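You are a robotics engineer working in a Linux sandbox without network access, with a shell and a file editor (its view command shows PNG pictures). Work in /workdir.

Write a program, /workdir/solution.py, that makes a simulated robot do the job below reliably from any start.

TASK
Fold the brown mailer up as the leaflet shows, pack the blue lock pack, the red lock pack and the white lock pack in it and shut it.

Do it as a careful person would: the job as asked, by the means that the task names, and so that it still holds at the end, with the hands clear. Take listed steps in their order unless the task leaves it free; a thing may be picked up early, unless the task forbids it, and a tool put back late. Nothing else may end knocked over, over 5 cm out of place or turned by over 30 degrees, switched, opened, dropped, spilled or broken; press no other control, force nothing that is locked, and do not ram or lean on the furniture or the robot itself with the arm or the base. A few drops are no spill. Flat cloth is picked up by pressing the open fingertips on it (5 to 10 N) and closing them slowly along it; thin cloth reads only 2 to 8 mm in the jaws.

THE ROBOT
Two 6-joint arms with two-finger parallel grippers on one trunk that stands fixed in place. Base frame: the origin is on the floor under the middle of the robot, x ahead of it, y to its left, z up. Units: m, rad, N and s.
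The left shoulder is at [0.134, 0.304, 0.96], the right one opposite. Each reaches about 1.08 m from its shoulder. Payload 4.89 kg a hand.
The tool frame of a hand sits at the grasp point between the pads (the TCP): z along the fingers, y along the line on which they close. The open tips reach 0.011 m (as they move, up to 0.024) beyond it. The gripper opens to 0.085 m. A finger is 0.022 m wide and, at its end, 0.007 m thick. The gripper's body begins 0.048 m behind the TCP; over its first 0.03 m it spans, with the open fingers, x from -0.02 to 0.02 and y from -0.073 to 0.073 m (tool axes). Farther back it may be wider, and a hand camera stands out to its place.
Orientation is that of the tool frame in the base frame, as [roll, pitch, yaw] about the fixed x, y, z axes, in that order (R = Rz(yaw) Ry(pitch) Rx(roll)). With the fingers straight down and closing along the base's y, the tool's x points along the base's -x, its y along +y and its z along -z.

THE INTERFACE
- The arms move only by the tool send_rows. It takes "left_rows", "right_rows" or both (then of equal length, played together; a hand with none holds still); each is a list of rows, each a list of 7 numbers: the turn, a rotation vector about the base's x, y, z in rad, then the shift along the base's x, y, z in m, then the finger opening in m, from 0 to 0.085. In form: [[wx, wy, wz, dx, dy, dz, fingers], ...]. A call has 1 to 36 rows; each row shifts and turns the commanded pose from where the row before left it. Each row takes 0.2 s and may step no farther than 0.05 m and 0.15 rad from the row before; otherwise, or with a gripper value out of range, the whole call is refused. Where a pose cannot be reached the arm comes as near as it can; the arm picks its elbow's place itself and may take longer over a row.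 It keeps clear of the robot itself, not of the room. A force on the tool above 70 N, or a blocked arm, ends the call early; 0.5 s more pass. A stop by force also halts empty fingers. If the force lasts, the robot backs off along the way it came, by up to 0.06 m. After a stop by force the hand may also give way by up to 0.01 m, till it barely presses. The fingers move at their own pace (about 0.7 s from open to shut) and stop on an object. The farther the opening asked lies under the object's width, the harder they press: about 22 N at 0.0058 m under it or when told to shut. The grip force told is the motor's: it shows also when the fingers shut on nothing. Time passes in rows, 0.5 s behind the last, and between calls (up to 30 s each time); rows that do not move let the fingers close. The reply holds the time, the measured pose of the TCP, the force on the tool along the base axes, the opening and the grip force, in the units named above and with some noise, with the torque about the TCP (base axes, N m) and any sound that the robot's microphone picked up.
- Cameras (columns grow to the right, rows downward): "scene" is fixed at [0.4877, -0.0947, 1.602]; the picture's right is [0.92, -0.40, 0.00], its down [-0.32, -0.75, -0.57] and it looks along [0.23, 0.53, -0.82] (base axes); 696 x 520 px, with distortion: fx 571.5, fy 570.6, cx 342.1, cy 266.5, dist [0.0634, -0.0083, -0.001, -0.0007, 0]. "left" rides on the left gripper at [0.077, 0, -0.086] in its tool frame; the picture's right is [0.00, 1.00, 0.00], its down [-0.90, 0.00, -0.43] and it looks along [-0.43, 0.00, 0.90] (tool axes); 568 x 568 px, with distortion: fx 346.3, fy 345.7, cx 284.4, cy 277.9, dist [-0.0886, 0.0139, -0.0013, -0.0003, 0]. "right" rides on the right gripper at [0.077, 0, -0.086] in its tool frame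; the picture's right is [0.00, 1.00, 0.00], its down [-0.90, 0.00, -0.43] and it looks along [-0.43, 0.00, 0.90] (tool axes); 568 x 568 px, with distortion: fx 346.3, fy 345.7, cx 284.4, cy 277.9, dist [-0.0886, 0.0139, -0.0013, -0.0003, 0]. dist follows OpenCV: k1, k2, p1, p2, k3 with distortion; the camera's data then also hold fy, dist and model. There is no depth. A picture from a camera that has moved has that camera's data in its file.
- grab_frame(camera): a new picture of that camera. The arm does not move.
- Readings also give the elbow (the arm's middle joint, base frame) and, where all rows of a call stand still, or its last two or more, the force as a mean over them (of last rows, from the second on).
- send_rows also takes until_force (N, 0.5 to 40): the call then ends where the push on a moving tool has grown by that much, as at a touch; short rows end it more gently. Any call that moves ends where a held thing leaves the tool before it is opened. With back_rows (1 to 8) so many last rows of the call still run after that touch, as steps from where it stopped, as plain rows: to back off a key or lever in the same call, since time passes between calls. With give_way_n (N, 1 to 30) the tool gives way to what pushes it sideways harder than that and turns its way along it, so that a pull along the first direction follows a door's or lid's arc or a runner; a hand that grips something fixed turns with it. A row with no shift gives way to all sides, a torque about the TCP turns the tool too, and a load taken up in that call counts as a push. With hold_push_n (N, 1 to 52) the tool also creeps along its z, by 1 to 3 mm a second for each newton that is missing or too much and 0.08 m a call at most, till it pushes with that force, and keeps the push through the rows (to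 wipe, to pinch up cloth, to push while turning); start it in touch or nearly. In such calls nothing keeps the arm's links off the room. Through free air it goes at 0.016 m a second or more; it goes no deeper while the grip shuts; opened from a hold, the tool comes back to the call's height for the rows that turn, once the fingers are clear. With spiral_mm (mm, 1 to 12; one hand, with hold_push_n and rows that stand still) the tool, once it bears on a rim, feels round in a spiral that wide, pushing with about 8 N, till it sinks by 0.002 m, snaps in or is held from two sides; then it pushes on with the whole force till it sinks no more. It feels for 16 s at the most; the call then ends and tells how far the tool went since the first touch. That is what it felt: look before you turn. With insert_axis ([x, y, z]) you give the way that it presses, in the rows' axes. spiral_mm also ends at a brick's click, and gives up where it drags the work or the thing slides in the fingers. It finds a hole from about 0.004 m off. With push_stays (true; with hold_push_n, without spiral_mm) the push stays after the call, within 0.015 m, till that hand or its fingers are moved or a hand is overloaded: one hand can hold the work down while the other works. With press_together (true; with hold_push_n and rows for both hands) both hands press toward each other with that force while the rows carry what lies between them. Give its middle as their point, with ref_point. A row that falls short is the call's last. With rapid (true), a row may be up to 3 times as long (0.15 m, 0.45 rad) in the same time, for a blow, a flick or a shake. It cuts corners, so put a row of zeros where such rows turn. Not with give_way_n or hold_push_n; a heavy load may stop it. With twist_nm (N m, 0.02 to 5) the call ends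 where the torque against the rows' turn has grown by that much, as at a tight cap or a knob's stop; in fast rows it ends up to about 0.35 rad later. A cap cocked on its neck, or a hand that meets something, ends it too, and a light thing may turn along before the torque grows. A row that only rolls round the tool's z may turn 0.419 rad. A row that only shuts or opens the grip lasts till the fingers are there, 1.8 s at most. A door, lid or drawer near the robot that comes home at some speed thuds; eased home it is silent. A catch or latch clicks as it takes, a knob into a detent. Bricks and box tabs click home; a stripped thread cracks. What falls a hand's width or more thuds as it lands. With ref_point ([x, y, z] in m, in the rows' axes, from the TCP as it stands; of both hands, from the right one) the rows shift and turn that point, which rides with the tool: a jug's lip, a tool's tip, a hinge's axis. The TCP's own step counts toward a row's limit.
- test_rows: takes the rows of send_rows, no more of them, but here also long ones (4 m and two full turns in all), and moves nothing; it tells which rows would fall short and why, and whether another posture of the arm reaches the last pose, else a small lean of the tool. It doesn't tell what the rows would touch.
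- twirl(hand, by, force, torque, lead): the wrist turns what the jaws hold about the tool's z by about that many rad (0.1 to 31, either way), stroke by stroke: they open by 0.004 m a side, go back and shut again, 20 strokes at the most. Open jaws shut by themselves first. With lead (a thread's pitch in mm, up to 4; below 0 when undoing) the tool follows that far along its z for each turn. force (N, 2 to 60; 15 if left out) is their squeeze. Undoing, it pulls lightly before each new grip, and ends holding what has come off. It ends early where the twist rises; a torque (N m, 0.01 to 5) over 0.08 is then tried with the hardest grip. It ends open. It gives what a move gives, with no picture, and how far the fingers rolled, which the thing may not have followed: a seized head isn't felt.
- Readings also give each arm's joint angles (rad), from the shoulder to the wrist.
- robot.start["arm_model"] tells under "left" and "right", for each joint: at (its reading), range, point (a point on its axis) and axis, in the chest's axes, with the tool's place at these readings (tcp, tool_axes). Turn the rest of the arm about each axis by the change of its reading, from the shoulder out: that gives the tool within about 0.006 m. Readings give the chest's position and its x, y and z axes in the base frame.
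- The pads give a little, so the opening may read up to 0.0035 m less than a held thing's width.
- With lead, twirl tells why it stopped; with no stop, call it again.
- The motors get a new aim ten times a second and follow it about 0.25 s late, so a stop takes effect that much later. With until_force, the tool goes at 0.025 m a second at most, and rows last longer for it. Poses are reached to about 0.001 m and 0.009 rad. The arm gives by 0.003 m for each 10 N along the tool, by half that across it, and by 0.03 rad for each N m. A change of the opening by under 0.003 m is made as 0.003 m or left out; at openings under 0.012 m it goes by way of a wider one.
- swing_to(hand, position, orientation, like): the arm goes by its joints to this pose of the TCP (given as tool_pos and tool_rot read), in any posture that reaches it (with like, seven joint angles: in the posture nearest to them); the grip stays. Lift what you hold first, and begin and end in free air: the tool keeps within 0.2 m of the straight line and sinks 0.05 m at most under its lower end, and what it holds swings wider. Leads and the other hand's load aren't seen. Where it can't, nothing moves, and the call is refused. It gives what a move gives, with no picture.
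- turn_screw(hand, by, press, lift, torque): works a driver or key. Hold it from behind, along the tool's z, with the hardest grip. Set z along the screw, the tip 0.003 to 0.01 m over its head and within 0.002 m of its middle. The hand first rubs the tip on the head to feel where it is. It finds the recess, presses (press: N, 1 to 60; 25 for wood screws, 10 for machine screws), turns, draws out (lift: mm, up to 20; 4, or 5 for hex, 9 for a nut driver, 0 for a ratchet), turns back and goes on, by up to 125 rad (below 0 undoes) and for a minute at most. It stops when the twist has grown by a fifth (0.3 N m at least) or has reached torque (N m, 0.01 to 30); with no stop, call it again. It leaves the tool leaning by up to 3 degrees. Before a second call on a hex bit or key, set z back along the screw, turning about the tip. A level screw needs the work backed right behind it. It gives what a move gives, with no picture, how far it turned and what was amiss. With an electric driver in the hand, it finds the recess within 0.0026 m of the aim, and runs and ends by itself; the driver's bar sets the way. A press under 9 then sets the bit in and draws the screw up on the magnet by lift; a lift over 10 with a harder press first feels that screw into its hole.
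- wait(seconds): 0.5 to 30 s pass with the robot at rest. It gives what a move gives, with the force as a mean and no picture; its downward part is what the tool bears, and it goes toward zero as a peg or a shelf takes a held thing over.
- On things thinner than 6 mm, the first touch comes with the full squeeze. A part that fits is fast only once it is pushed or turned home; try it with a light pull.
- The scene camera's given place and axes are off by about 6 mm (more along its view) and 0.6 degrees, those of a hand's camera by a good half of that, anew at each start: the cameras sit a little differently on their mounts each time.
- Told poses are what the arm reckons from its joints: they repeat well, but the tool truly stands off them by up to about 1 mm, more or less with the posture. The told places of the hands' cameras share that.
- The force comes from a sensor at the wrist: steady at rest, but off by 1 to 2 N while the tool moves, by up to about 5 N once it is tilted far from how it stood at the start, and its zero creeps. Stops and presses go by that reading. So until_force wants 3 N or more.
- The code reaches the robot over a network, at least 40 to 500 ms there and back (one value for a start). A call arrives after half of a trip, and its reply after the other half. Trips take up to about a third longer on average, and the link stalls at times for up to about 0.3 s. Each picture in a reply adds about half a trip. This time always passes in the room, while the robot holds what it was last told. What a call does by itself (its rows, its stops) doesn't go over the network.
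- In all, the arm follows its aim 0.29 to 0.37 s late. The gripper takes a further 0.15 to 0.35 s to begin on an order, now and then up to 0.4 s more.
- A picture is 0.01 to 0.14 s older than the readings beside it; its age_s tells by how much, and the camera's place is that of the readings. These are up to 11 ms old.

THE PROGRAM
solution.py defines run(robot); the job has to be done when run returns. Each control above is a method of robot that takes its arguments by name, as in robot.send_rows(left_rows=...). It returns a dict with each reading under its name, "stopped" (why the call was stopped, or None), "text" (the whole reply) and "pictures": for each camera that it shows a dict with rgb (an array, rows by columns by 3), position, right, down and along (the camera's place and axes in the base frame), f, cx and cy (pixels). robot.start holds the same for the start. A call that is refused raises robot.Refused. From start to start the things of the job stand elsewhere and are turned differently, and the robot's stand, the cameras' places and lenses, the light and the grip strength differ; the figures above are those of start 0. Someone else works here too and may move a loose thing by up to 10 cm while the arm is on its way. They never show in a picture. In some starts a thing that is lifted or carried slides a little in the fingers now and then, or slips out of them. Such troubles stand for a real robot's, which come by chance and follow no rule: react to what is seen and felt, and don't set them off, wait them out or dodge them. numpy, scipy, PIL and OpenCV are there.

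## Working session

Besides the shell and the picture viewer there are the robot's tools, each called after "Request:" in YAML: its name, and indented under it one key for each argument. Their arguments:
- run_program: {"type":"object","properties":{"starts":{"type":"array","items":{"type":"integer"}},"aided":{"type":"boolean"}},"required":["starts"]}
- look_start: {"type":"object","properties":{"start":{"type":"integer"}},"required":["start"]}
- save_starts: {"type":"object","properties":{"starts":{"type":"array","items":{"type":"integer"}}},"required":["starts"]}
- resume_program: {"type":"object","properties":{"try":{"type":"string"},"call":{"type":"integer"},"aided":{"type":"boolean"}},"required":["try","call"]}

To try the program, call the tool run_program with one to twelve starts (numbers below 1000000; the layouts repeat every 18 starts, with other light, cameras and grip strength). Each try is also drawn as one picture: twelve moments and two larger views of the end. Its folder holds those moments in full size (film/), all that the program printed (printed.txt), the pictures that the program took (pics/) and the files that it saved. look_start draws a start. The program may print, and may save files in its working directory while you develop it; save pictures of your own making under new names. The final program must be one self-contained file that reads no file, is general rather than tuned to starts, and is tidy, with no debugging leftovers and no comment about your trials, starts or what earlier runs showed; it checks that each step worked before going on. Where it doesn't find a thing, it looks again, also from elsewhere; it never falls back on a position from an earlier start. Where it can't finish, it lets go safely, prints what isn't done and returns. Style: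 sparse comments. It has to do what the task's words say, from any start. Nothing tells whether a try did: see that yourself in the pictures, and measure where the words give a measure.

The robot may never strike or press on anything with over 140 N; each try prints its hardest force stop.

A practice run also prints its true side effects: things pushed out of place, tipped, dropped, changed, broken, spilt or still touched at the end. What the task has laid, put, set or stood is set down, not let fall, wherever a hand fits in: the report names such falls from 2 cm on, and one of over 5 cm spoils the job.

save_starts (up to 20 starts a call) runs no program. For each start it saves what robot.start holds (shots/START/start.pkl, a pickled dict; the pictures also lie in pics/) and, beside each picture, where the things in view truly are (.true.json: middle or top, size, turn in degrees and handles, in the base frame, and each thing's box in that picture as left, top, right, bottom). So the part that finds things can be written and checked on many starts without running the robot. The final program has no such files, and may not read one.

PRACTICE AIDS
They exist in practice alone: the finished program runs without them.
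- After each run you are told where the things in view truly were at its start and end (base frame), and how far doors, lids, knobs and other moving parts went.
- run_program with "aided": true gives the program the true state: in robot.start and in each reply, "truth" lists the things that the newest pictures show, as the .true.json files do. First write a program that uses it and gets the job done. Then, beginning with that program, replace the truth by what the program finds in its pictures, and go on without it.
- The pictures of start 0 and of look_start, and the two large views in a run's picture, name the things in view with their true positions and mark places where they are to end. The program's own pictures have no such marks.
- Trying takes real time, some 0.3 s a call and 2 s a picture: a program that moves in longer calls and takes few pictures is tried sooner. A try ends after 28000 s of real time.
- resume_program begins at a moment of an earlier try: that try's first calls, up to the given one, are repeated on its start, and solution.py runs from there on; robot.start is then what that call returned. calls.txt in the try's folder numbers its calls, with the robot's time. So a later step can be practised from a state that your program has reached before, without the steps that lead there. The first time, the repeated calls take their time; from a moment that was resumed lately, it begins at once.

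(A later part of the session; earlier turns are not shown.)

View /workdir/dev/m0.png

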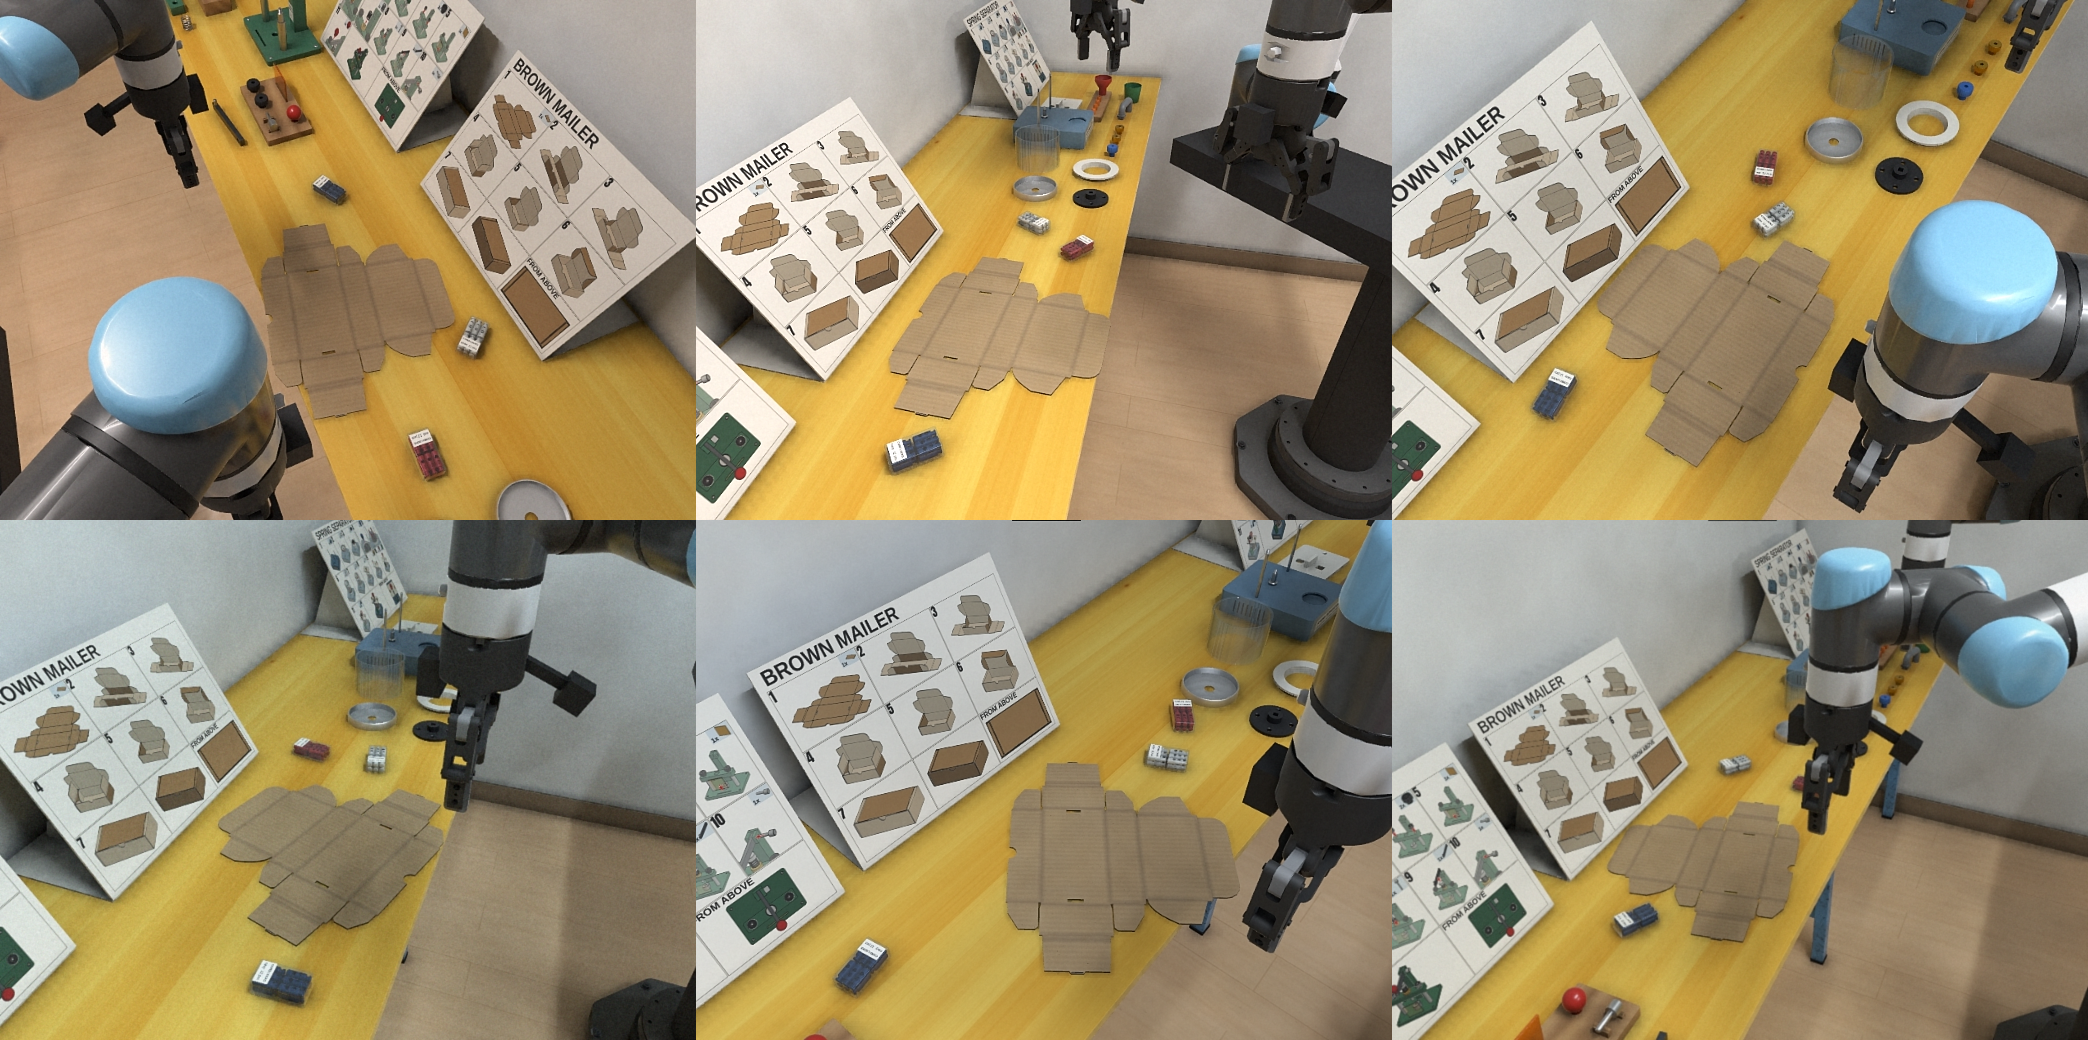

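View /workdir/dev/leaf.png

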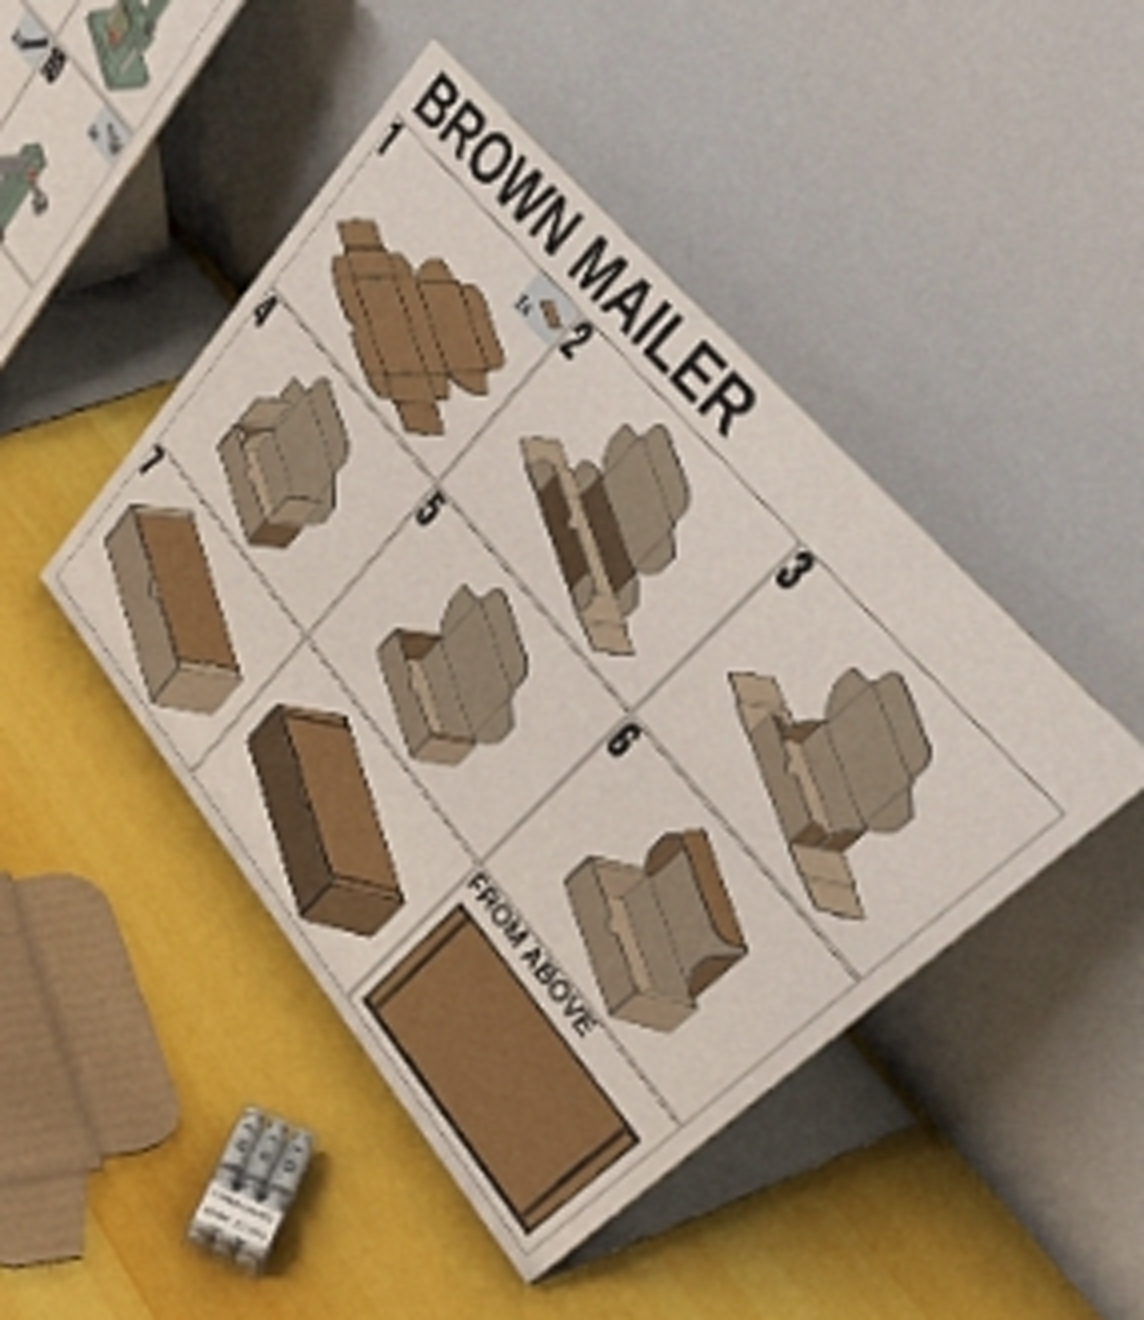

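View /workdir/dev/blank.png

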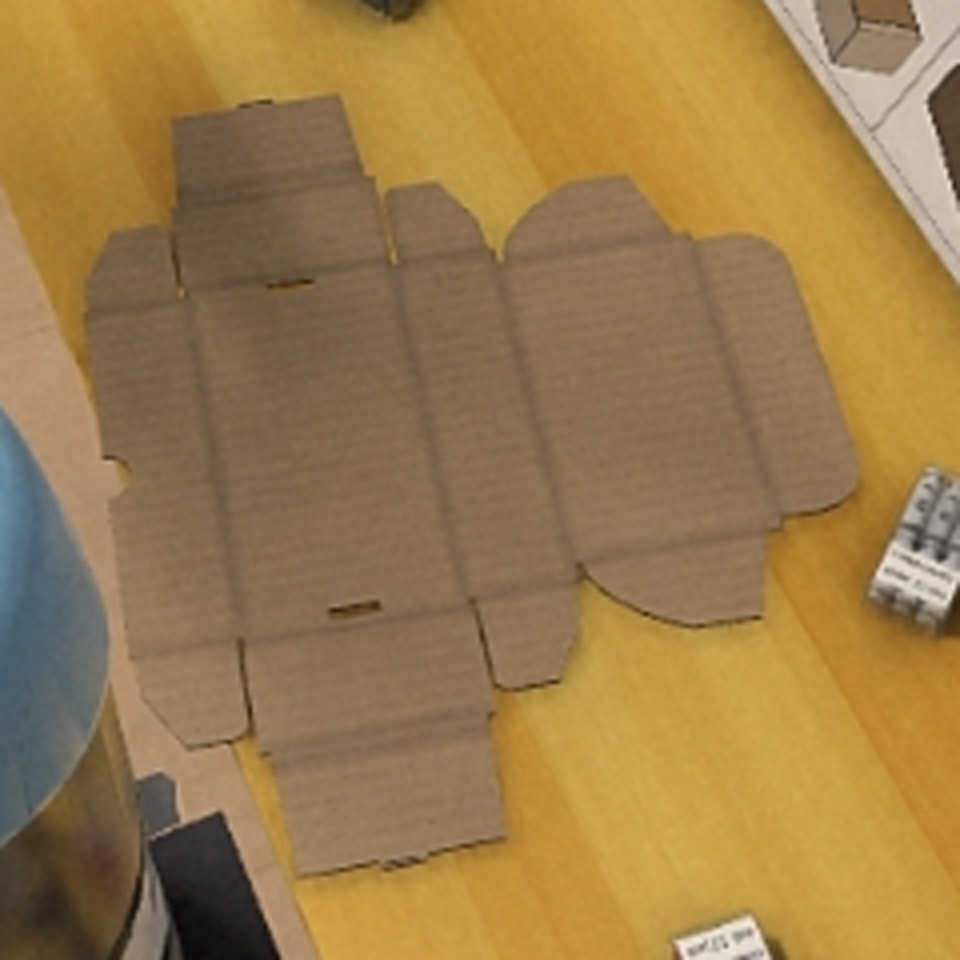

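View /workdir/dev/m1.png

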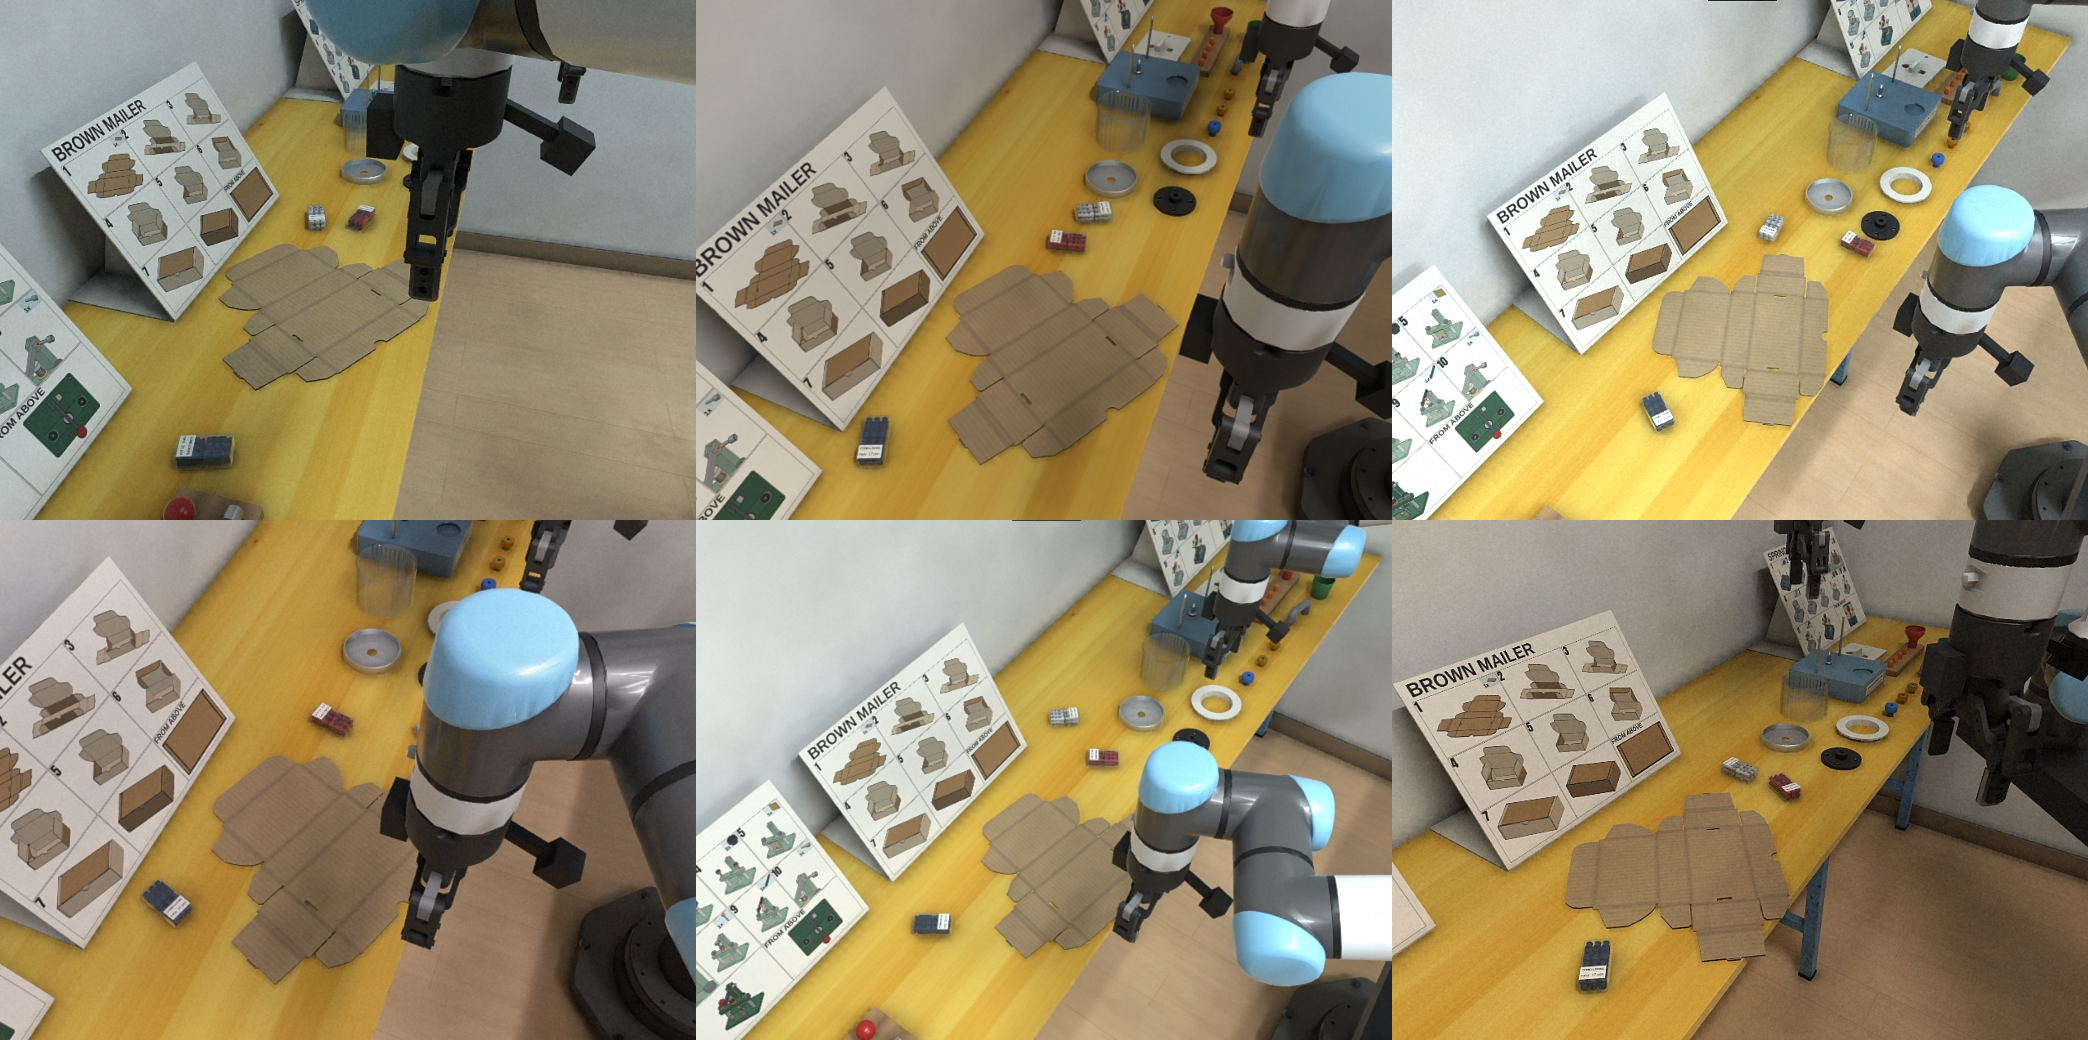

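View /workdir/dev/m2.png

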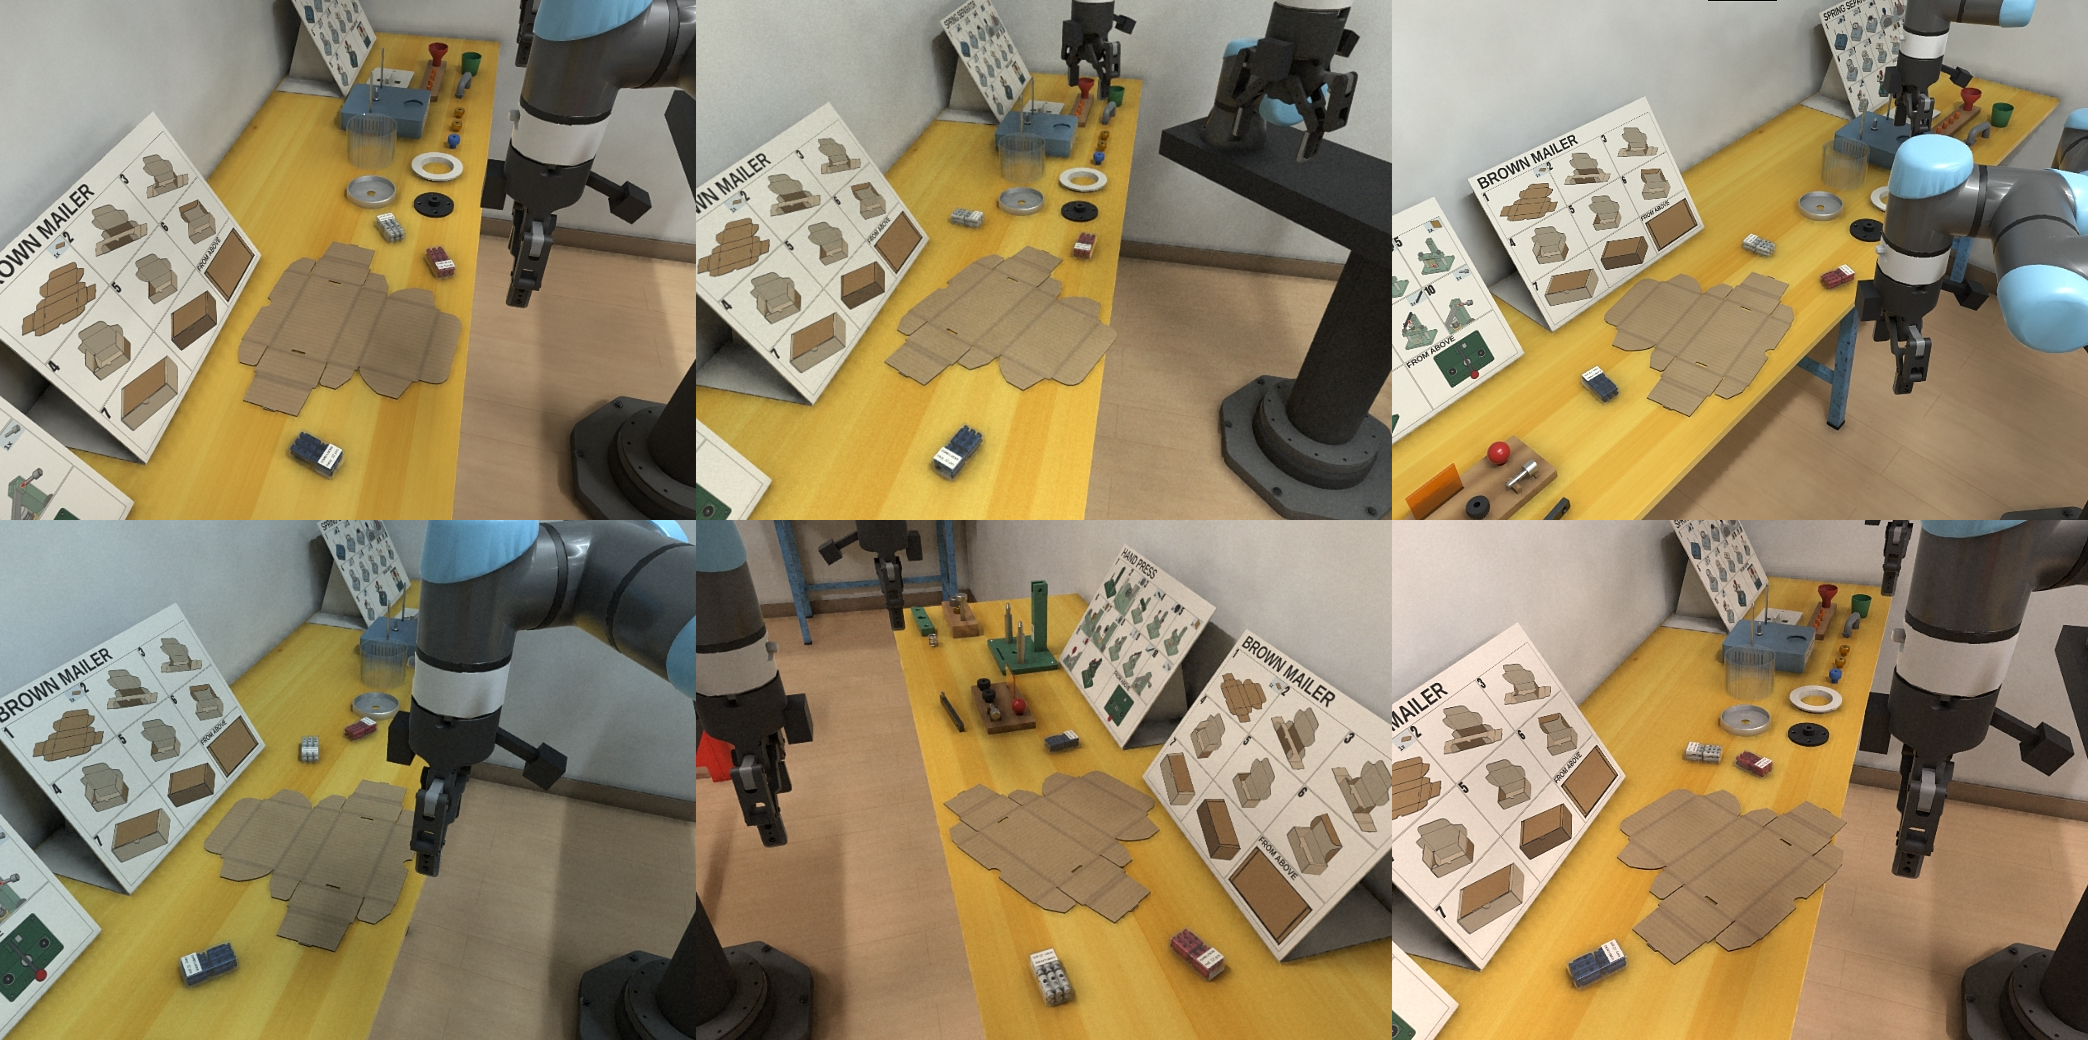

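```bash
cd /workdir && python3 - <<'E'
import json,glob,pickle,numpy as np
from collections import defaultdict
acc=defaultdict(lambda: defaultdict(list))
for i in range(18):
    T={}
    for c in ['scene','left','right']:
        for t in json.load(open(f'/workdir/shots/{i}/pics/000_{c}.true.json'))['things']:
            T[t['name']]=t
    m=T['brown mailer']; y=np.radians(m['yaw']); R=np.array([[np.cos(y),-np.sin(y),0],[np.sin(y),np.cos(y),0],[0,0,1]]); c=np.array(m['centre'])
    for n,t in T.items():
        if n.startswith('brown mailer '):
            for k in ['centre','pivot','top']:
                if k in t: acc[n][k].append(R.T@(np.array(t[k])-c))
            if 'axis' in t: acc[n]['axis'].append(R.T@np.array(t['axis']))
            if 'handles' in t: acc[n]['h'].append(R.T@(np.array(t['handles'][0])-c))
            if 'shut_open' in t: acc[n]['so'].append(np.array(t['shut_open'])/1000)
for n,a in acc.items():
    print(n,len(a.get('centre',[])),{k:np.round(np.mean(v,0)*1000,1).tolist() for k,v in a.items()})
E
```

```text
brown mailer inside 0 {'top': [-0.1, 4.0, 2.0]}
brown mailer left front ear 15 {'centre': [-104.7, -68.7, 0.0], 'pivot': [-85.0, -71.0, 0.0], 'axis': [-0.2, 1000.1, 0.0], 'h': [-119.5, -64.7, 0.0], 'so': [90.0, 0.0]}
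brown mailer left wall top 13 {'centre': [-139.0, -0.3, 0.0], 'pivot': [-135.4, -0.4, 0.0], 'axis': [-2.1, 1000.1, 0.0], 'so': [90.0, 0.0]}
brown mailer left inner wall 14 {'centre': [-164.9, -0.3, 0.0], 'pivot': [-142.2, -0.2, 0.0], 'axis': [-1.4, 999.9, 0.0], 'h': [-180.4, -0.2, 0.0], 'so': [90.0, 0.0]}
brown mailer left outer wall 12 {'centre': [-112.3, -0.1, 0.0], 'pivot': [-88.5, -0.2, 0.0], 'axis': [-2.0, 1000.2, 0.0], 'so': [90.0, 0.0]}
brown mailer front wall 13 {'centre': [-0.1, -69.6, 0.0], 'pivot': [-0.0, -46.5, 0.0], 'axis': [-1000.2, -1.7, 0.0], 'so': [90.0, 0.0]}
brown mailer left back ear 8 {'centre': [-104.8, 68.0, 0.0], 'pivot': [-85.3, 70.5, 0.0], 'axis': [-2.6, 999.9, 0.0], 'h': [-119.7, 64.1, 0.0], 'so': [90.0, 0.0]}
brown mailer right front ear 10 {'centre': [104.5, -68.6, 0.0], 'pivot': [84.8, -70.8, 0.0], 'axis': [0.2, -1000.2, 0.0], 'h': [119.4, -64.8, 0.0], 'so': [90.0, 0.0]}
brown mailer back wall 6 {'centre': [-0.2, 69.8, 0.0], 'pivot': [-0.1, 46.2, 0.0], 'axis': [1000.7, 2.4, 0.0], 'so': [90.0, 0.0]}
brown mailer right inner wall 11 {'centre': [165.0, 0.1, 0.0], 'pivot': [141.8, -0.1, 0.0], 'axis': [-0.6, -1000.5, 0.0], 'h': [180.1, -0.0, 0.0], 'so': [90.0, 0.0]}
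brown mailer right outer wall 7 {'centre': [111.9, -0.2, 0.0], 'pivot': [88.2, 0.1, 0.0], 'axis': [-1.6, -1001.0, 0.0], 'so': [90.0, 0.0]}
brown mailer tuck flap 4 {'centre': [0.6, 203.0, 0.0], 'pivot': [0.1, 182.9, 0.0], 'axis': [1001.4, -2.1, 0.0], 'h': [0.0, 215.1, 0.0], 'so': [90.0, 0.0]}
brown mailer lid 2 {'centre': [-0.3, 137.7, 0.0], 'pivot': [0.3, 93.4, 0.0], 'axis': [1001.0, -1.0, 0.0], 'so': [90.0, 0.0]}
brown mailer left lid wing 4 {'centre': [-93.5, 139.0, 0.0], 'pivot': [-77.0, 136.7, 0.0], 'axis': [2.1, 1001.4, 0.0], 'h': [-106.6, 148.6, 0.0], 'so': [90.0, 0.0]}
brown mailer right lid wing 3 {'centre': [93.6, 138.9, 0.0], 'pivot': [77.3, 136.2, 0.0], 'axis': [-1.1, -1001.5, 0.0], 'h': [107.2, 148.4, 0.0], 'so': [90.0, 0.0]}
brown mailer right back ear 3 {'centre': [104.4, 68.1, 0.0], 'pivot': [84.9, 70.7, 0.0], 'axis': [-2.3, -1003.3, 0.0], 'h': [119.5, 64.2, 0.0], 'so': [90.0, 0.0]}
brown mailer right wall top 7 {'centre': [138.8, -0.1, 0.0], 'pivot': [135.4, -0.3, 0.0], 'axis': [-2.7, -1000.4, 0.0], 'so': [90.0, 0.0]}
```

```bash
cd /workdir && cat > dev/base.py <<'E'
import math, time, json, pickle
import numpy as np
import cv2
from scipy.spatial.transform import Rotation as Rot

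def rv(v): return Rot.from_rotvec(np.asarray(v, float)).as_matrix()
def logr(R): return Rot.from_matrix(R).as_rotvec()
def rz(a): return rv([0, 0, a])
def unit(v):
    v = np.asarray(v, float); return v / np.linalg.norm(v)
def frame(z, y):
    z = unit(z); y = np.asarray(y, float); y = unit(y - z * (y @ z))
    return np.column_stack([np.cross(y, z), y, z])
D = math.radians
DOWN = np.diag([-1., 1., -1.])

class Bot:
    def __init__(s, robot):
        s.r = robot; s.last = robot.start; s.n = 0
        s.cmd = {h: s.meas(h) for h in ('left', 'right')}
        s.gap = {h: min(0.085, s.last[h + '_finger_gap']) for h in ('left', 'right')}
        s.truth = {}
        s.note(robot.start)
    def note(s, rep):
        if 'left_tool_pos' in rep: s.last = rep
        tr = rep.get('truth')
        if tr:
            if isinstance(tr, dict): tr = tr.get('things', tr)
            for t in tr:
                t = dict(t); t['t'] = rep.get('time'); s.truth[t['name'].replace('brown mailer ', '')] = t
        return rep
    def meas(s, h):
        return np.array(s.last[h + '_tool_pos']), Rot.from_euler('xyz', s.last[h + '_tool_rot']).as_matrix()
    def force(s, h): return np.array(s.last[h + '_ft_force'])
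    def rows(s, h, way, step=0.045, turn=0.14):
        p, R = s.cmd[h]; g = s.gap[h]; out = []
        for w in way:
            q = p if w[0] is None else np.asarray(w[0], float); S = R if w[1] is None else w[1]
            g = w[2] if len(w) > 2 and w[2] is not None else g
            st = w[3] if len(w) > 3 else step
            wv = logr(S @ R.T); d = q - p
            n = max(1, math.ceil(np.linalg.norm(d) / st - 1e-9), math.ceil(np.linalg.norm(wv) / turn - 1e-9))
            out += [[*(wv / n), *(d / n), g]] * n
            p, R = q, S
        return [[float(x) for x in r] for r in out]
    def send(s, rows, **kw):
        n = max(len(r) for r in rows.values())
        for h in rows: rows[h] = rows[h] + [[0.] * 6 + [rows[h][-1][6]]] * (n - len(rows[h]))
        for i in range(0, n, 36):
            rep = s.note(s.r.send_rows(**{h + '_rows': r[i:i + 36] for h, r in rows.items()}, **kw))
            for h, r in rows.items():
                p, R = s.cmd[h]
                for x in r[i:i + 36]:
                    p = p + x[3:6]; R = rv(x[:3]) @ R; s.gap[h] = x[6]
                s.cmd[h] = (p, R)
                if rep['stopped'] or 'hold_push_n' in kw or 'give_way_n' in kw: s.cmd[h] = s.meas(h)
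            if rep['stopped']: break
        return rep
    def go(s, h, *way, step=0.045, turn=0.14, **kw):
        return s.send({h: s.rows(h, way, step, turn)}, **kw)
    def grab(s, cam, name=None):
        rep = s.note(s.r.grab_frame(camera=cam))
        pic = rep['pictures'][cam]
        if name: pickle.dump(pic, open(name + '.pkl', 'wb'))
        return pic
    def say(s, tag, hs=('left', 'right')):
        o = f"[{s.last['time']:.1f}] {tag}"
        for h in hs:
            p, R = s.meas(h)
            o += f" | {h[0]} p={np.round(p*1000,1)} err={np.round((p-s.cmd[h][0])*1000,1)} F={s.force(h)} gap={s.last[h+'_finger_gap']}"
        print(o, s.last['stopped'] or '')
E
cat > dev/e1.py <<'E'
def run(robot):
    b = Bot(robot)
    print(robot.start.keys()); print(robot.start.get('truth'))
    t0 = time.time()
    rep = b.go('left', ([0.70, 0.36, 1.0], rv([0, D(25), 0]) @ DOWN))
    print(rep['text']); print(rep.keys(), rep['pictures'].keys(), time.time() - t0); print(rep.get('truth'))
    b.grab('left', 'top0'); print(time.time() - t0)
    for k, (x, y) in enumerate([(0.64, 0.30), (0.64, 0.44), (0.76, 0.42), (0.76, 0.28)]):
        b.go('left', ([x + 0.03, y, 0.86], rv([0, D(25), 0]) @ DOWN)); b.say('v')
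        b.grab('left', f'top{k+1}')
    for k, (y, z) in enumerate([(0.36, 1.0), (0.27, 0.97), (0.45, 0.97), (0.27, 0.89), (0.45, 0.89)]):
        b.go('left', ([0.88 if k else 0.8, y, z], rv([0, D(-30), 0]) @ DOWN)); b.say('l')
        b.grab('left', f'leaf{k}')
    rep = b.go('left', ([0.6, 0.3, 0.95], DOWN))
    rep = b.go('left', (None, None, 0.0)); print(rep['text'])
    b.grab('scene', 's1')
    print(time.time() - t0)
E
cat > dev/mk.sh <<'E'
#!/bin/bash
cd /workdir/dev; cat "$@" > /workdir/solution.py; python3 -m py_compile /workdir/solution.py
E
chmod +x dev/mk.sh; dev/mk.sh base.py e1.py
```

```text
(no output)
```

Request:
run_program:
  starts: [0]
  aided: true

```text
start 0: the program ran to its end; ended at 23 s after 23 calls; force stops 0; side effects: none; picture: runs/002_start0/film.png
truly, at the start (base frame, m): brown mailer middle [0.656, 0.376, 0.741], turned -103.0 degrees; blue lock pack middle [0.774, 0.618, 0.751], turned -153.0 degrees; brown mailer inside top [0.66, 0.376, 0.743], turned -103.0 degrees; red lock pack middle [0.704, 0.088, 0.751], turned 175.0 degrees; white lock pack middle [0.865, 0.224, 0.751], turned -52.0 degrees; brown mailer left front ear middle [0.612, 0.493, 0.741], turned to -0.0 degrees (shut 90.0, open 0.0); brown mailer left wall top middle [0.686, 0.512, 0.741], turned to -0.0 degrees (shut 90.0, open 0.0); brown mailer left inner wall middle [0.692, 0.537, 0.741], turned to 0.0 degrees (shut 90.0, open 0.0); brown mailer left outer wall middle [0.68, 0.486, 0.741], turned to -0.0 degrees (shut 90.0, open 0.0); brown mailer front wall middle [0.588, 0.392, 0.741], turned to 0.0 degrees (shut 90.0, open 0.0); brown mailer left back ear middle [0.745, 0.464, 0.741], turned to 0.0 degrees (shut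 90.0, open 0.0); brown mailer right front ear middle [0.566, 0.289, 0.741], turned to -0.0 degrees (shut 90.0, open 0.0); brown mailer back wall middle [0.724, 0.361, 0.741], turned to -0.0 degrees (shut 90.0, open 0.0); black rotor middle [0.667, -0.035, 0.749], turned -78.0 degrees; brown mailer right inner wall middle [0.62, 0.215, 0.741], turned to 0.0 degrees (shut 90.0, open 0.0); brown mailer right outer wall middle [0.632, 0.267, 0.741], turned to -0.0 degrees (shut 90.0, open 0.0)
truly, at the end (base frame, m): brown mailer middle [0.656, 0.376, 0.741], turned -103.0 degrees; blue lock pack middle [0.774, 0.618, 0.751], turned -153.0 degrees; brown mailer inside top [0.66, 0.376, 0.743], turned -103.0 degrees; red lock pack middle [0.704, 0.088, 0.751], turned 175.0 degrees; white lock pack middle [0.865, 0.224, 0.751], turned -52.0 degrees; brown mailer right front ear middle [0.566, 0.289, 0.741], turned to -0.0 degrees (shut 90.0, open 0.0); brown mailer right outer wall middle [0.632, 0.267, 0.741], turned to -0.0 degrees (shut 90.0, open 0.0); brown mailer right wall top middle [0.626, 0.241, 0.741], turned to 0.0 degrees (shut 90.0, open 0.0); brown mailer right inner wall middle [0.62, 0.215, 0.741], turned to 0.0 degrees (shut 90.0, open 0.0); brown mailer front wall middle [0.588, 0.392, 0.741], turned to 0.0 degrees (shut 90.0, open 0.0); brown mailer right back ear middle [0.7, 0.259, 0.741], turned to 0.0 degrees (shut 90.0, open 0.0); brown mailer back wall middle [0.724, 0.361, 0.741], turned to -0.0 degrees (shut 90.0, open 0.0); brown mailer right lid wing middle [0.771, 0.255, 0.741], turned to 0.0 degrees (shut 90.0, open 0.0); brown mailer left front ear middle [0.612, 0.493, 0.741], turned to -0.0 degrees (shut 90.0, open 0.0); brown mailer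 lid middle [0.791, 0.346, 0.741], turned to -0.0 degrees (shut 90.0, open 0.0); brown mailer left outer wall middle [0.68, 0.486, 0.741], turned to -0.0 degrees (shut 90.0, open 0.0)
truly, parts that move: brown mailer left front ear turns from 90 (shut) to 0 (open) degrees: -0 at the start, -0 to -0 on the way, -0 at the end; brown mailer left wall top turns from 90 (shut) to 0 (open) degrees: -0 at the start, -0 to -0 on the way, -0 at the end; brown mailer left inner wall turns from 90 (shut) to 0 (open) degrees: 0 at the start, 0 to 0 on the way, 0 at the end; brown mailer left outer wall turns from 90 (shut) to 0 (open) degrees: -0 at the start, -0 to -0 on the way, -0 at the end; brown mailer front wall turns from 90 (shut) to 0 (open) degrees: 0 at the start, 0 to 0 on the way, 0 at the end; brown mailer left back ear turns from 90 (shut) to 0 (open) degrees: 0 at the start, 0 to 0 on the way, 0 at the end; brown mailer right front ear turns from 90 (shut) to 0 (open) degrees: -0 at the start, -0 to -0 on the way, -0 at the end; brown mailer back wall turns from 90 (shut) to 0 (open) degrees: -0 at the start, -0 to -0 on the way, -0 at the end
es': [[0.567, 0.274, 0.741]], 'moves': 'turns', 'axis': [-0.98, 0.22, 0.0], 'pivot': [0.568, 0.309, 0.741], 'now': -0.0, 'shut_open': [90.0, 0.0]}]
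1.5469169616699219
[3.8] v | l p=[669.6 300.  859.8] err=[-0.4  0.  -0.2] F=[0.8 0.  0.6] gap=0.0851 | r p=[ 472.    49.7 1069.7] err=[ 0.1 -0.2  0.1] F=[ 0.  -0.1  0. ] gap=0.0851 
[5.5] v | l p=[669.4 440.3 859.7] err=[-0.6  0.3 -0.3] F=[0.7 0.  0. ] gap=0.0851 | r p=[ 471.9   50.1 1069.7] err=[0.  0.2 0.1] F=[ 0.1 -0.1 -0.4] gap=0.0851 
[7.1] v | l p=[789.3 419.8 860. ] err=[-0.7 -0.2 -0. ] F=[0.9 0.2 0.2] gap=0.0851 | r p=[ 472.1   49.7 1069.7] err=[ 0.2 -0.2  0.1] F=[ 0.2  0.3 -0.6] gap=0.0851 
[8.8] v | l p=[789.4 279.5 859.5] err=[-0.6 -0.5 -0.5] F=[0.7 0.1 0.7] gap=0.0851 | r p=[ 471.9   49.7 1069.7] err=[ 0.  -0.2  0.1] F=[0.1 0.1 0.2] gap=0.0851 
[11.2] l | l p=[ 799.4  360.  1000. ] err=[-0.6  0.  -0. ] F=[-0.7 -0.4 -0.2] gap=0.0851 | r p=[ 471.8   50.1 1069.7] err=[-0.1  0.2  0.1] F=[ 0.1  0.5 -0.1] gap=0.0851 
[12.8] l | l p=[879.4 269.8 969.4] err=[-0.6 -0.2 -0.6] F=[-0.3 -0.1 -0.2] gap=0.0851 | r p=[ 472.1   49.5 1069.7] err=[ 0.2 -0.4  0.1] F=[0.2 0.3 0. ] gap=0.0851 
[14.5] l | l p=[879.4 449.9 969.6] err=[-0.6 -0.1 -0.4] F=[-0.2 -0.1 -0.5] gap=0.0851 | r p=[ 471.9   50.4 1069.7] err=[0.  0.5 0.1] F=[-0.3  0.3 -0.5] gap=0.0851 
[16.5] l | l p=[879.6 270.  889.2] err=[-0.4 -0.  -0.8] F=[-0.1 -0.1 -0.3] gap=0.0851 | r p=[ 472.    49.7 1069.6] err=[ 0.1 -0.2  0. ] F=[-0.2  0.2 -0.2] gap=0.0851 
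[18.3] l | l p=[879.2 450.  890. ] err=[-0.8 -0.   0. ] F=[-0.1 -0.3 -0.6] gap=0.0851 | r p=[ 471.9   50.3 1069.8] err=[0.  0.4 0.2] F=[-0.4  0.6 -0.2] gap=0.0851 
time: 22.6
left_tool_pos: [0.5999, 0.2993, 0.95]
left_tool_rot: [-3.141, 0.002, 3.14]
left_ft_force: [0.5, 0.3, 0.0]
left_mean force: [0.54, 0.32, -0.11]
left_moment: [-0.03, 0.07, 0.02]
left_finger_gap: 0.0
left_grasp_force: 16.6
left_joint angles: [-0.024, 0.213, 0.0, 1.845, 2.059, 1.571, -0.026]
left_elbow: [0.1501, 0.4149, 1.3749]
right_tool_pos: [0.4719, 0.05, 1.0697]
right_tool_rot: [3.141, 0.0, 3.141]
right_ft_force: [0.0, 0.2, -0.3]
right_mean force: [0.06, 0.26, -0.42]
right_moment: [-0.05, 0.01, 0.01]
right_finger_gap: 0.0851
right_grasp_force: 0.1
right_joint angles: [0.635, 0.291, 0.0, 1.421, 1.712, 1.571, 0.635]
right_elbow: [0.1541, -0.342, 1.367]
left joints allow a turn about the tool's z of: [2.967, -2.967]
chest position: [0.0001, 0.0001, 0.9599]
chest axes: [[1.0, 0.0, 0.0], [0.0, 1.0, 0.0], [0.0, 0.0, 1.0]]
16.605534076690674
```

```bash
cd /workdir && ls -R runs/002_start0 | head -80; cat runs/002_start0/calls.txt; cut -c1-600 runs/002_start0/printed.txt | head -50
```

```text
runs/002_start0:
calls.txt
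film
film.png
leaf0.pkl
leaf1.pkl
leaf2.pkl
leaf3.pkl
leaf4.pkl
pics
printed.txt
s1.pkl
solution.py
top0.pkl
top1.pkl
top2.pkl
top3.pkl
top4.pkl

runs/002_start0/film:
00_0s.png
01_6s.png
02_6s.png
03_11s.png
04_11s.png
05_16s.png
06_16s.png
07_23s.png
08_23s.png
09_23s.png
10_23s.png
11_23s.png

runs/002_start0/pics:
000_left.json
000_left.png
000_right.json
000_right.png
000_scene.json
000_scene.png
002_left.json
002_left.png
004_left.json
004_left.png
007_left.json
007_left.png
009_left.json
009_left.png
011_left.json
011_left.png
014_left.json
014_left.png
016_left.json
016_left.png
018_left.json
018_left.png
021_left.json
021_left.png
023_left.json
023_left.png
027_scene.json
027_scene.png
1 2.0 s send_rows
2 2.1 s grab_frame
3 3.8 s send_rows
4 3.9 s grab_frame
5 5.5 s send_rows
6 5.6 s grab_frame
7 7.1 s send_rows
8 7.2 s grab_frame
9 8.8 s send_rows
10 8.9 s grab_frame
11 11.2 s send_rows
12 11.3 s grab_frame
13 12.8 s send_rows
14 12.9 s grab_frame
15 14.5 s send_rows
16 14.6 s grab_frame
17 16.5 s send_rows
18 16.6 s grab_frame
19 18.3 s send_rows
20 18.4 s grab_frame
21 20.8 s send_rows
22 22.6 s send_rows
23 22.7 s grab_frame
dict_keys(['stopped', 'text', 'time', 'left_tool_pos', 'left_tool_rot', 'left_ft_force', 'left_moment', 'left_finger_gap', 'left_grasp_force', 'left_joint angles', 'left_elbow', 'right_tool_pos', 'right_tool_rot', 'right_ft_force', 'right_moment', 'right_finger_gap', 'right_grasp_force', 'right_joint angles', 'right_elbow', 'chest position', 'chest axes', 'truth', 'pictures', 'arm_model'])
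[{'name': 'brown mailer', 'centre': [0.656, 0.376, 0.741], 'size': [0.176, 0.093, 0.003], 'yaw': -103.0, 'tilt': 0, 'foot_top_z': [0.74, 0.743]}, {'name': 'blue lock pack', 'centre': [0.774, 0.618, 0.751], 'size': [0.034, 0.066, 0.022], 'yaw': -153.0, 'tilt': 0, 'foot_top_z': [0.74, 0.762]}, {'name': 'brown mailer inside', 'top': [0.66, 0.376, 0.743], 'size': [0.132, 0.066], 'yaw': -103.0}, {'name': 'red lock pack', 'centre': [0.704, 0.088, 0.751], 'size': [0.034, 0.066, 0.022], 'yaw': 175.0, 'tilt': 0, 'foot_top_z': [0.74, 0.762]}, {'name': 'white lock pack', 'centre': [0.865, 0.224, 0.751], 
time: 2.0
left_tool_pos: [0.6999, 0.3597, 0.9997]
left_tool_rot: [3.134, -0.436, 3.141]
left_ft_force: [0.7, 0.3, 0.4]
left_moment: [-0.03, 0.08, 0.06]
left_finger_gap: 0.0851
left_grasp_force: 0.1
left_joint angles: [-0.098, 0.634, 0.0, 1.042, 1.243, 1.618, -0.087]
left_elbow: [0.3108, 0.4381, 1.302]
right_tool_pos: [0.472, 0.0497, 1.0696]
right_tool_rot: [3.141, 0.0, 3.141]
right_ft_force: [0.1, 0.1, -0.2]
right_moment: [-0.03, 0.0, -0.01]
right_finger_gap: 0.0851
right_grasp_force: 0.0
right_joint angles: [0.635, 0.291, 0.0, 1.421, 1.712, 1.571, 0.635]
right_elbow: [0.1541, -0.342, 1.367]
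left joints allow a turn about the tool's z of: [2.967, -3.142]
chest position: [0.0003, -0.0, 0.9599]
chest axes: [[1.0, -0.0002, -0.0001], [0.0002, 1.0, 0.0001], [0.0001, -0.0001, 1.0]]
dict_keys(['stopped', 'text', 'time', 'left_tool_pos', 'left_tool_rot', 'left_ft_force', 'left_moment', 'left_finger_gap', 'left_grasp_force', 'left_joint angles', 'left_elbow', 'right_tool_pos', 'right_tool_rot', 'right_ft_force', 'right_moment', 'right_finger_gap', 'right_grasp_force', 'right_joint angles', 'right_elbow', "left joints allow a turn about the tool's z of", 'chest position', 'chest axes', 'truth', 'pictures']) dict_keys([]) 1.005436658859253
[{'name': 'brown mailer', 'centre': [0.656, 0.376, 0.741], 'size': [0.176, 0.093, 0.003], 'yaw': -103.0, 'tilt': 0, 'foot_top_z': [0.74, 0.743]}, {'name': 'blue lock pack', 'centre': [0.774, 0.618, 0.751], 'size': [0.034, 0.066, 0.022], 'yaw': -153.0, 'tilt': 0, 'foot_top_z': [0.74, 0.762]}, {'name': 'brown mailer inside', 'top': [0.66, 0.376, 0.743], 'size': [0.132, 0.066], 'yaw': -103.0}, {'name': 'red lock pack', 'centre': [0.704, 0.088, 0.751], 'size': [0.034, 0.066, 0.022], 'yaw': 175.0, 'tilt': 0, 'foot_top_z': [0.74, 0.762]}, {'name': 'white lock pack', 'centre': [0.865, 0.224, 0.751], 
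1.5469169616699219
[3.8] v | l p=[669.6 300.  859.8] err=[-0.4  0.  -0.2] F=[0.8 0.  0.6] gap=0.0851 | r p=[ 472.    49.7 1069.7] err=[ 0.1 -0.2  0.1] F=[ 0.  -0.1  0. ] gap=0.0851 
[5.5] v | l p=[669.4 440.3 859.7] err=[-0.6  0.3 -0.3] F=[0.7 0.  0. ] gap=0.0851 | r p=[ 471.9   50.1 1069.7] err=[0.  0.2 0.1] F=[ 0.1 -0.1 -0.4] gap=0.0851 
[7.1] v | l p=[789.3 419.8 860. ] err=[-0.7 -0.2 -0. ] F=[0.9 0.2 0.2] gap=0.0851 | r p=[ 472.1   49.7 1069.7] err=[ 0.2 -0.2  0.1] F=[ 0.2  0.3 -0.6] gap=0.0851 
[8.8] v | l p=[789.4 279.5 859.5] err=[-0.6 -0.5 -0.5] F=[0.7 0.1 0.7] gap=0.0851 | r p=[ 471.9   49.7 1069.7] err=[ 0.  -0.2  0.1] F=[0.1 0.1 0.2] gap=0.0851 
[11.2] l | l p=[ 799.4  360.  1000. ] err=[-0.6  0.  -0. ] F=[-0.7 -0.4 -0.2] gap=0.0851 | r p=[ 471.8   50.1 1069.7] err=[-0.1  0.2  0.1] F=[ 0.1  0.5 -0.1] gap=0.0851 
[12.8] l | l p=[879.4 269.8 969.4] err=[-0.6 -0.2 -0.6] F=[-0.3 -0.1 -0.2] gap=0.0851 | r p=[ 472.1   49.5 1069.7] err=[ 0.2 -0.4  0.1] F=[0.2 0.3 0. ] gap=0.0851 
[14.5] l | l p=[879.4 449.9 969.6] err=[-0.6 -0.1 -0.4] F=[-0.2 -0.1 -0.5] gap=0.0851 | r p=[ 471.9   50.4 1069.7] err=[0.  0.5 0.1] F=[-0.3  0.3 -0.5] gap=0.0851 
[16.5] l | l p=[879.6 270.  889.2] err=[-0.4 -0.  -0.8] F=[-0.1 -0.1 -0.3] gap=0.0851 | r p=[ 472.    49.7 1069.6] err=[ 0.1 -0.2  0. ] F=[-0.2  0.2 -0.2] gap=0.0851 
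[18.3] l | l p=[879.2 450.  890. ] err=[-0.8 -0.   0. ] F=[-0.1 -0.3 -0.6] gap=0.0851 | r p=[ 471.9   50.3 1069.8] err=[0.  0.4 0.2] F=[-0.4  0.6 -0.2] gap=0.0851 
time: 22.6
left_tool_pos: [0.5999, 0.2993, 0.95]
left_tool_rot: [-3.141, 0.002, 3.14]
left_ft_force: [0.5, 0.3, 0.0]
left_mean force: [0.54, 0.32, -0.11]
left_moment: [-0.03, 0.07, 0.02]
left_finger_gap: 0.0
left_grasp_force: 16.6
left_joint angles: [-0.024, 0.213, 0.0, 1.845, 2.059, 1.571, -0.026]
left_elbow: [0.1501, 0.4149, 1.3749]
right_tool_pos: [0.4719, 0.05, 1.0697]
right_tool_rot: [3.141, 0.0, 3.141]
right_ft_force: [0.0, 0.2, -0.3]
right_mean force: [0.06, 0.26, -0.42]
right_moment: [-0.05, 0.01, 0.01]
right_finger_gap: 0.0851
```

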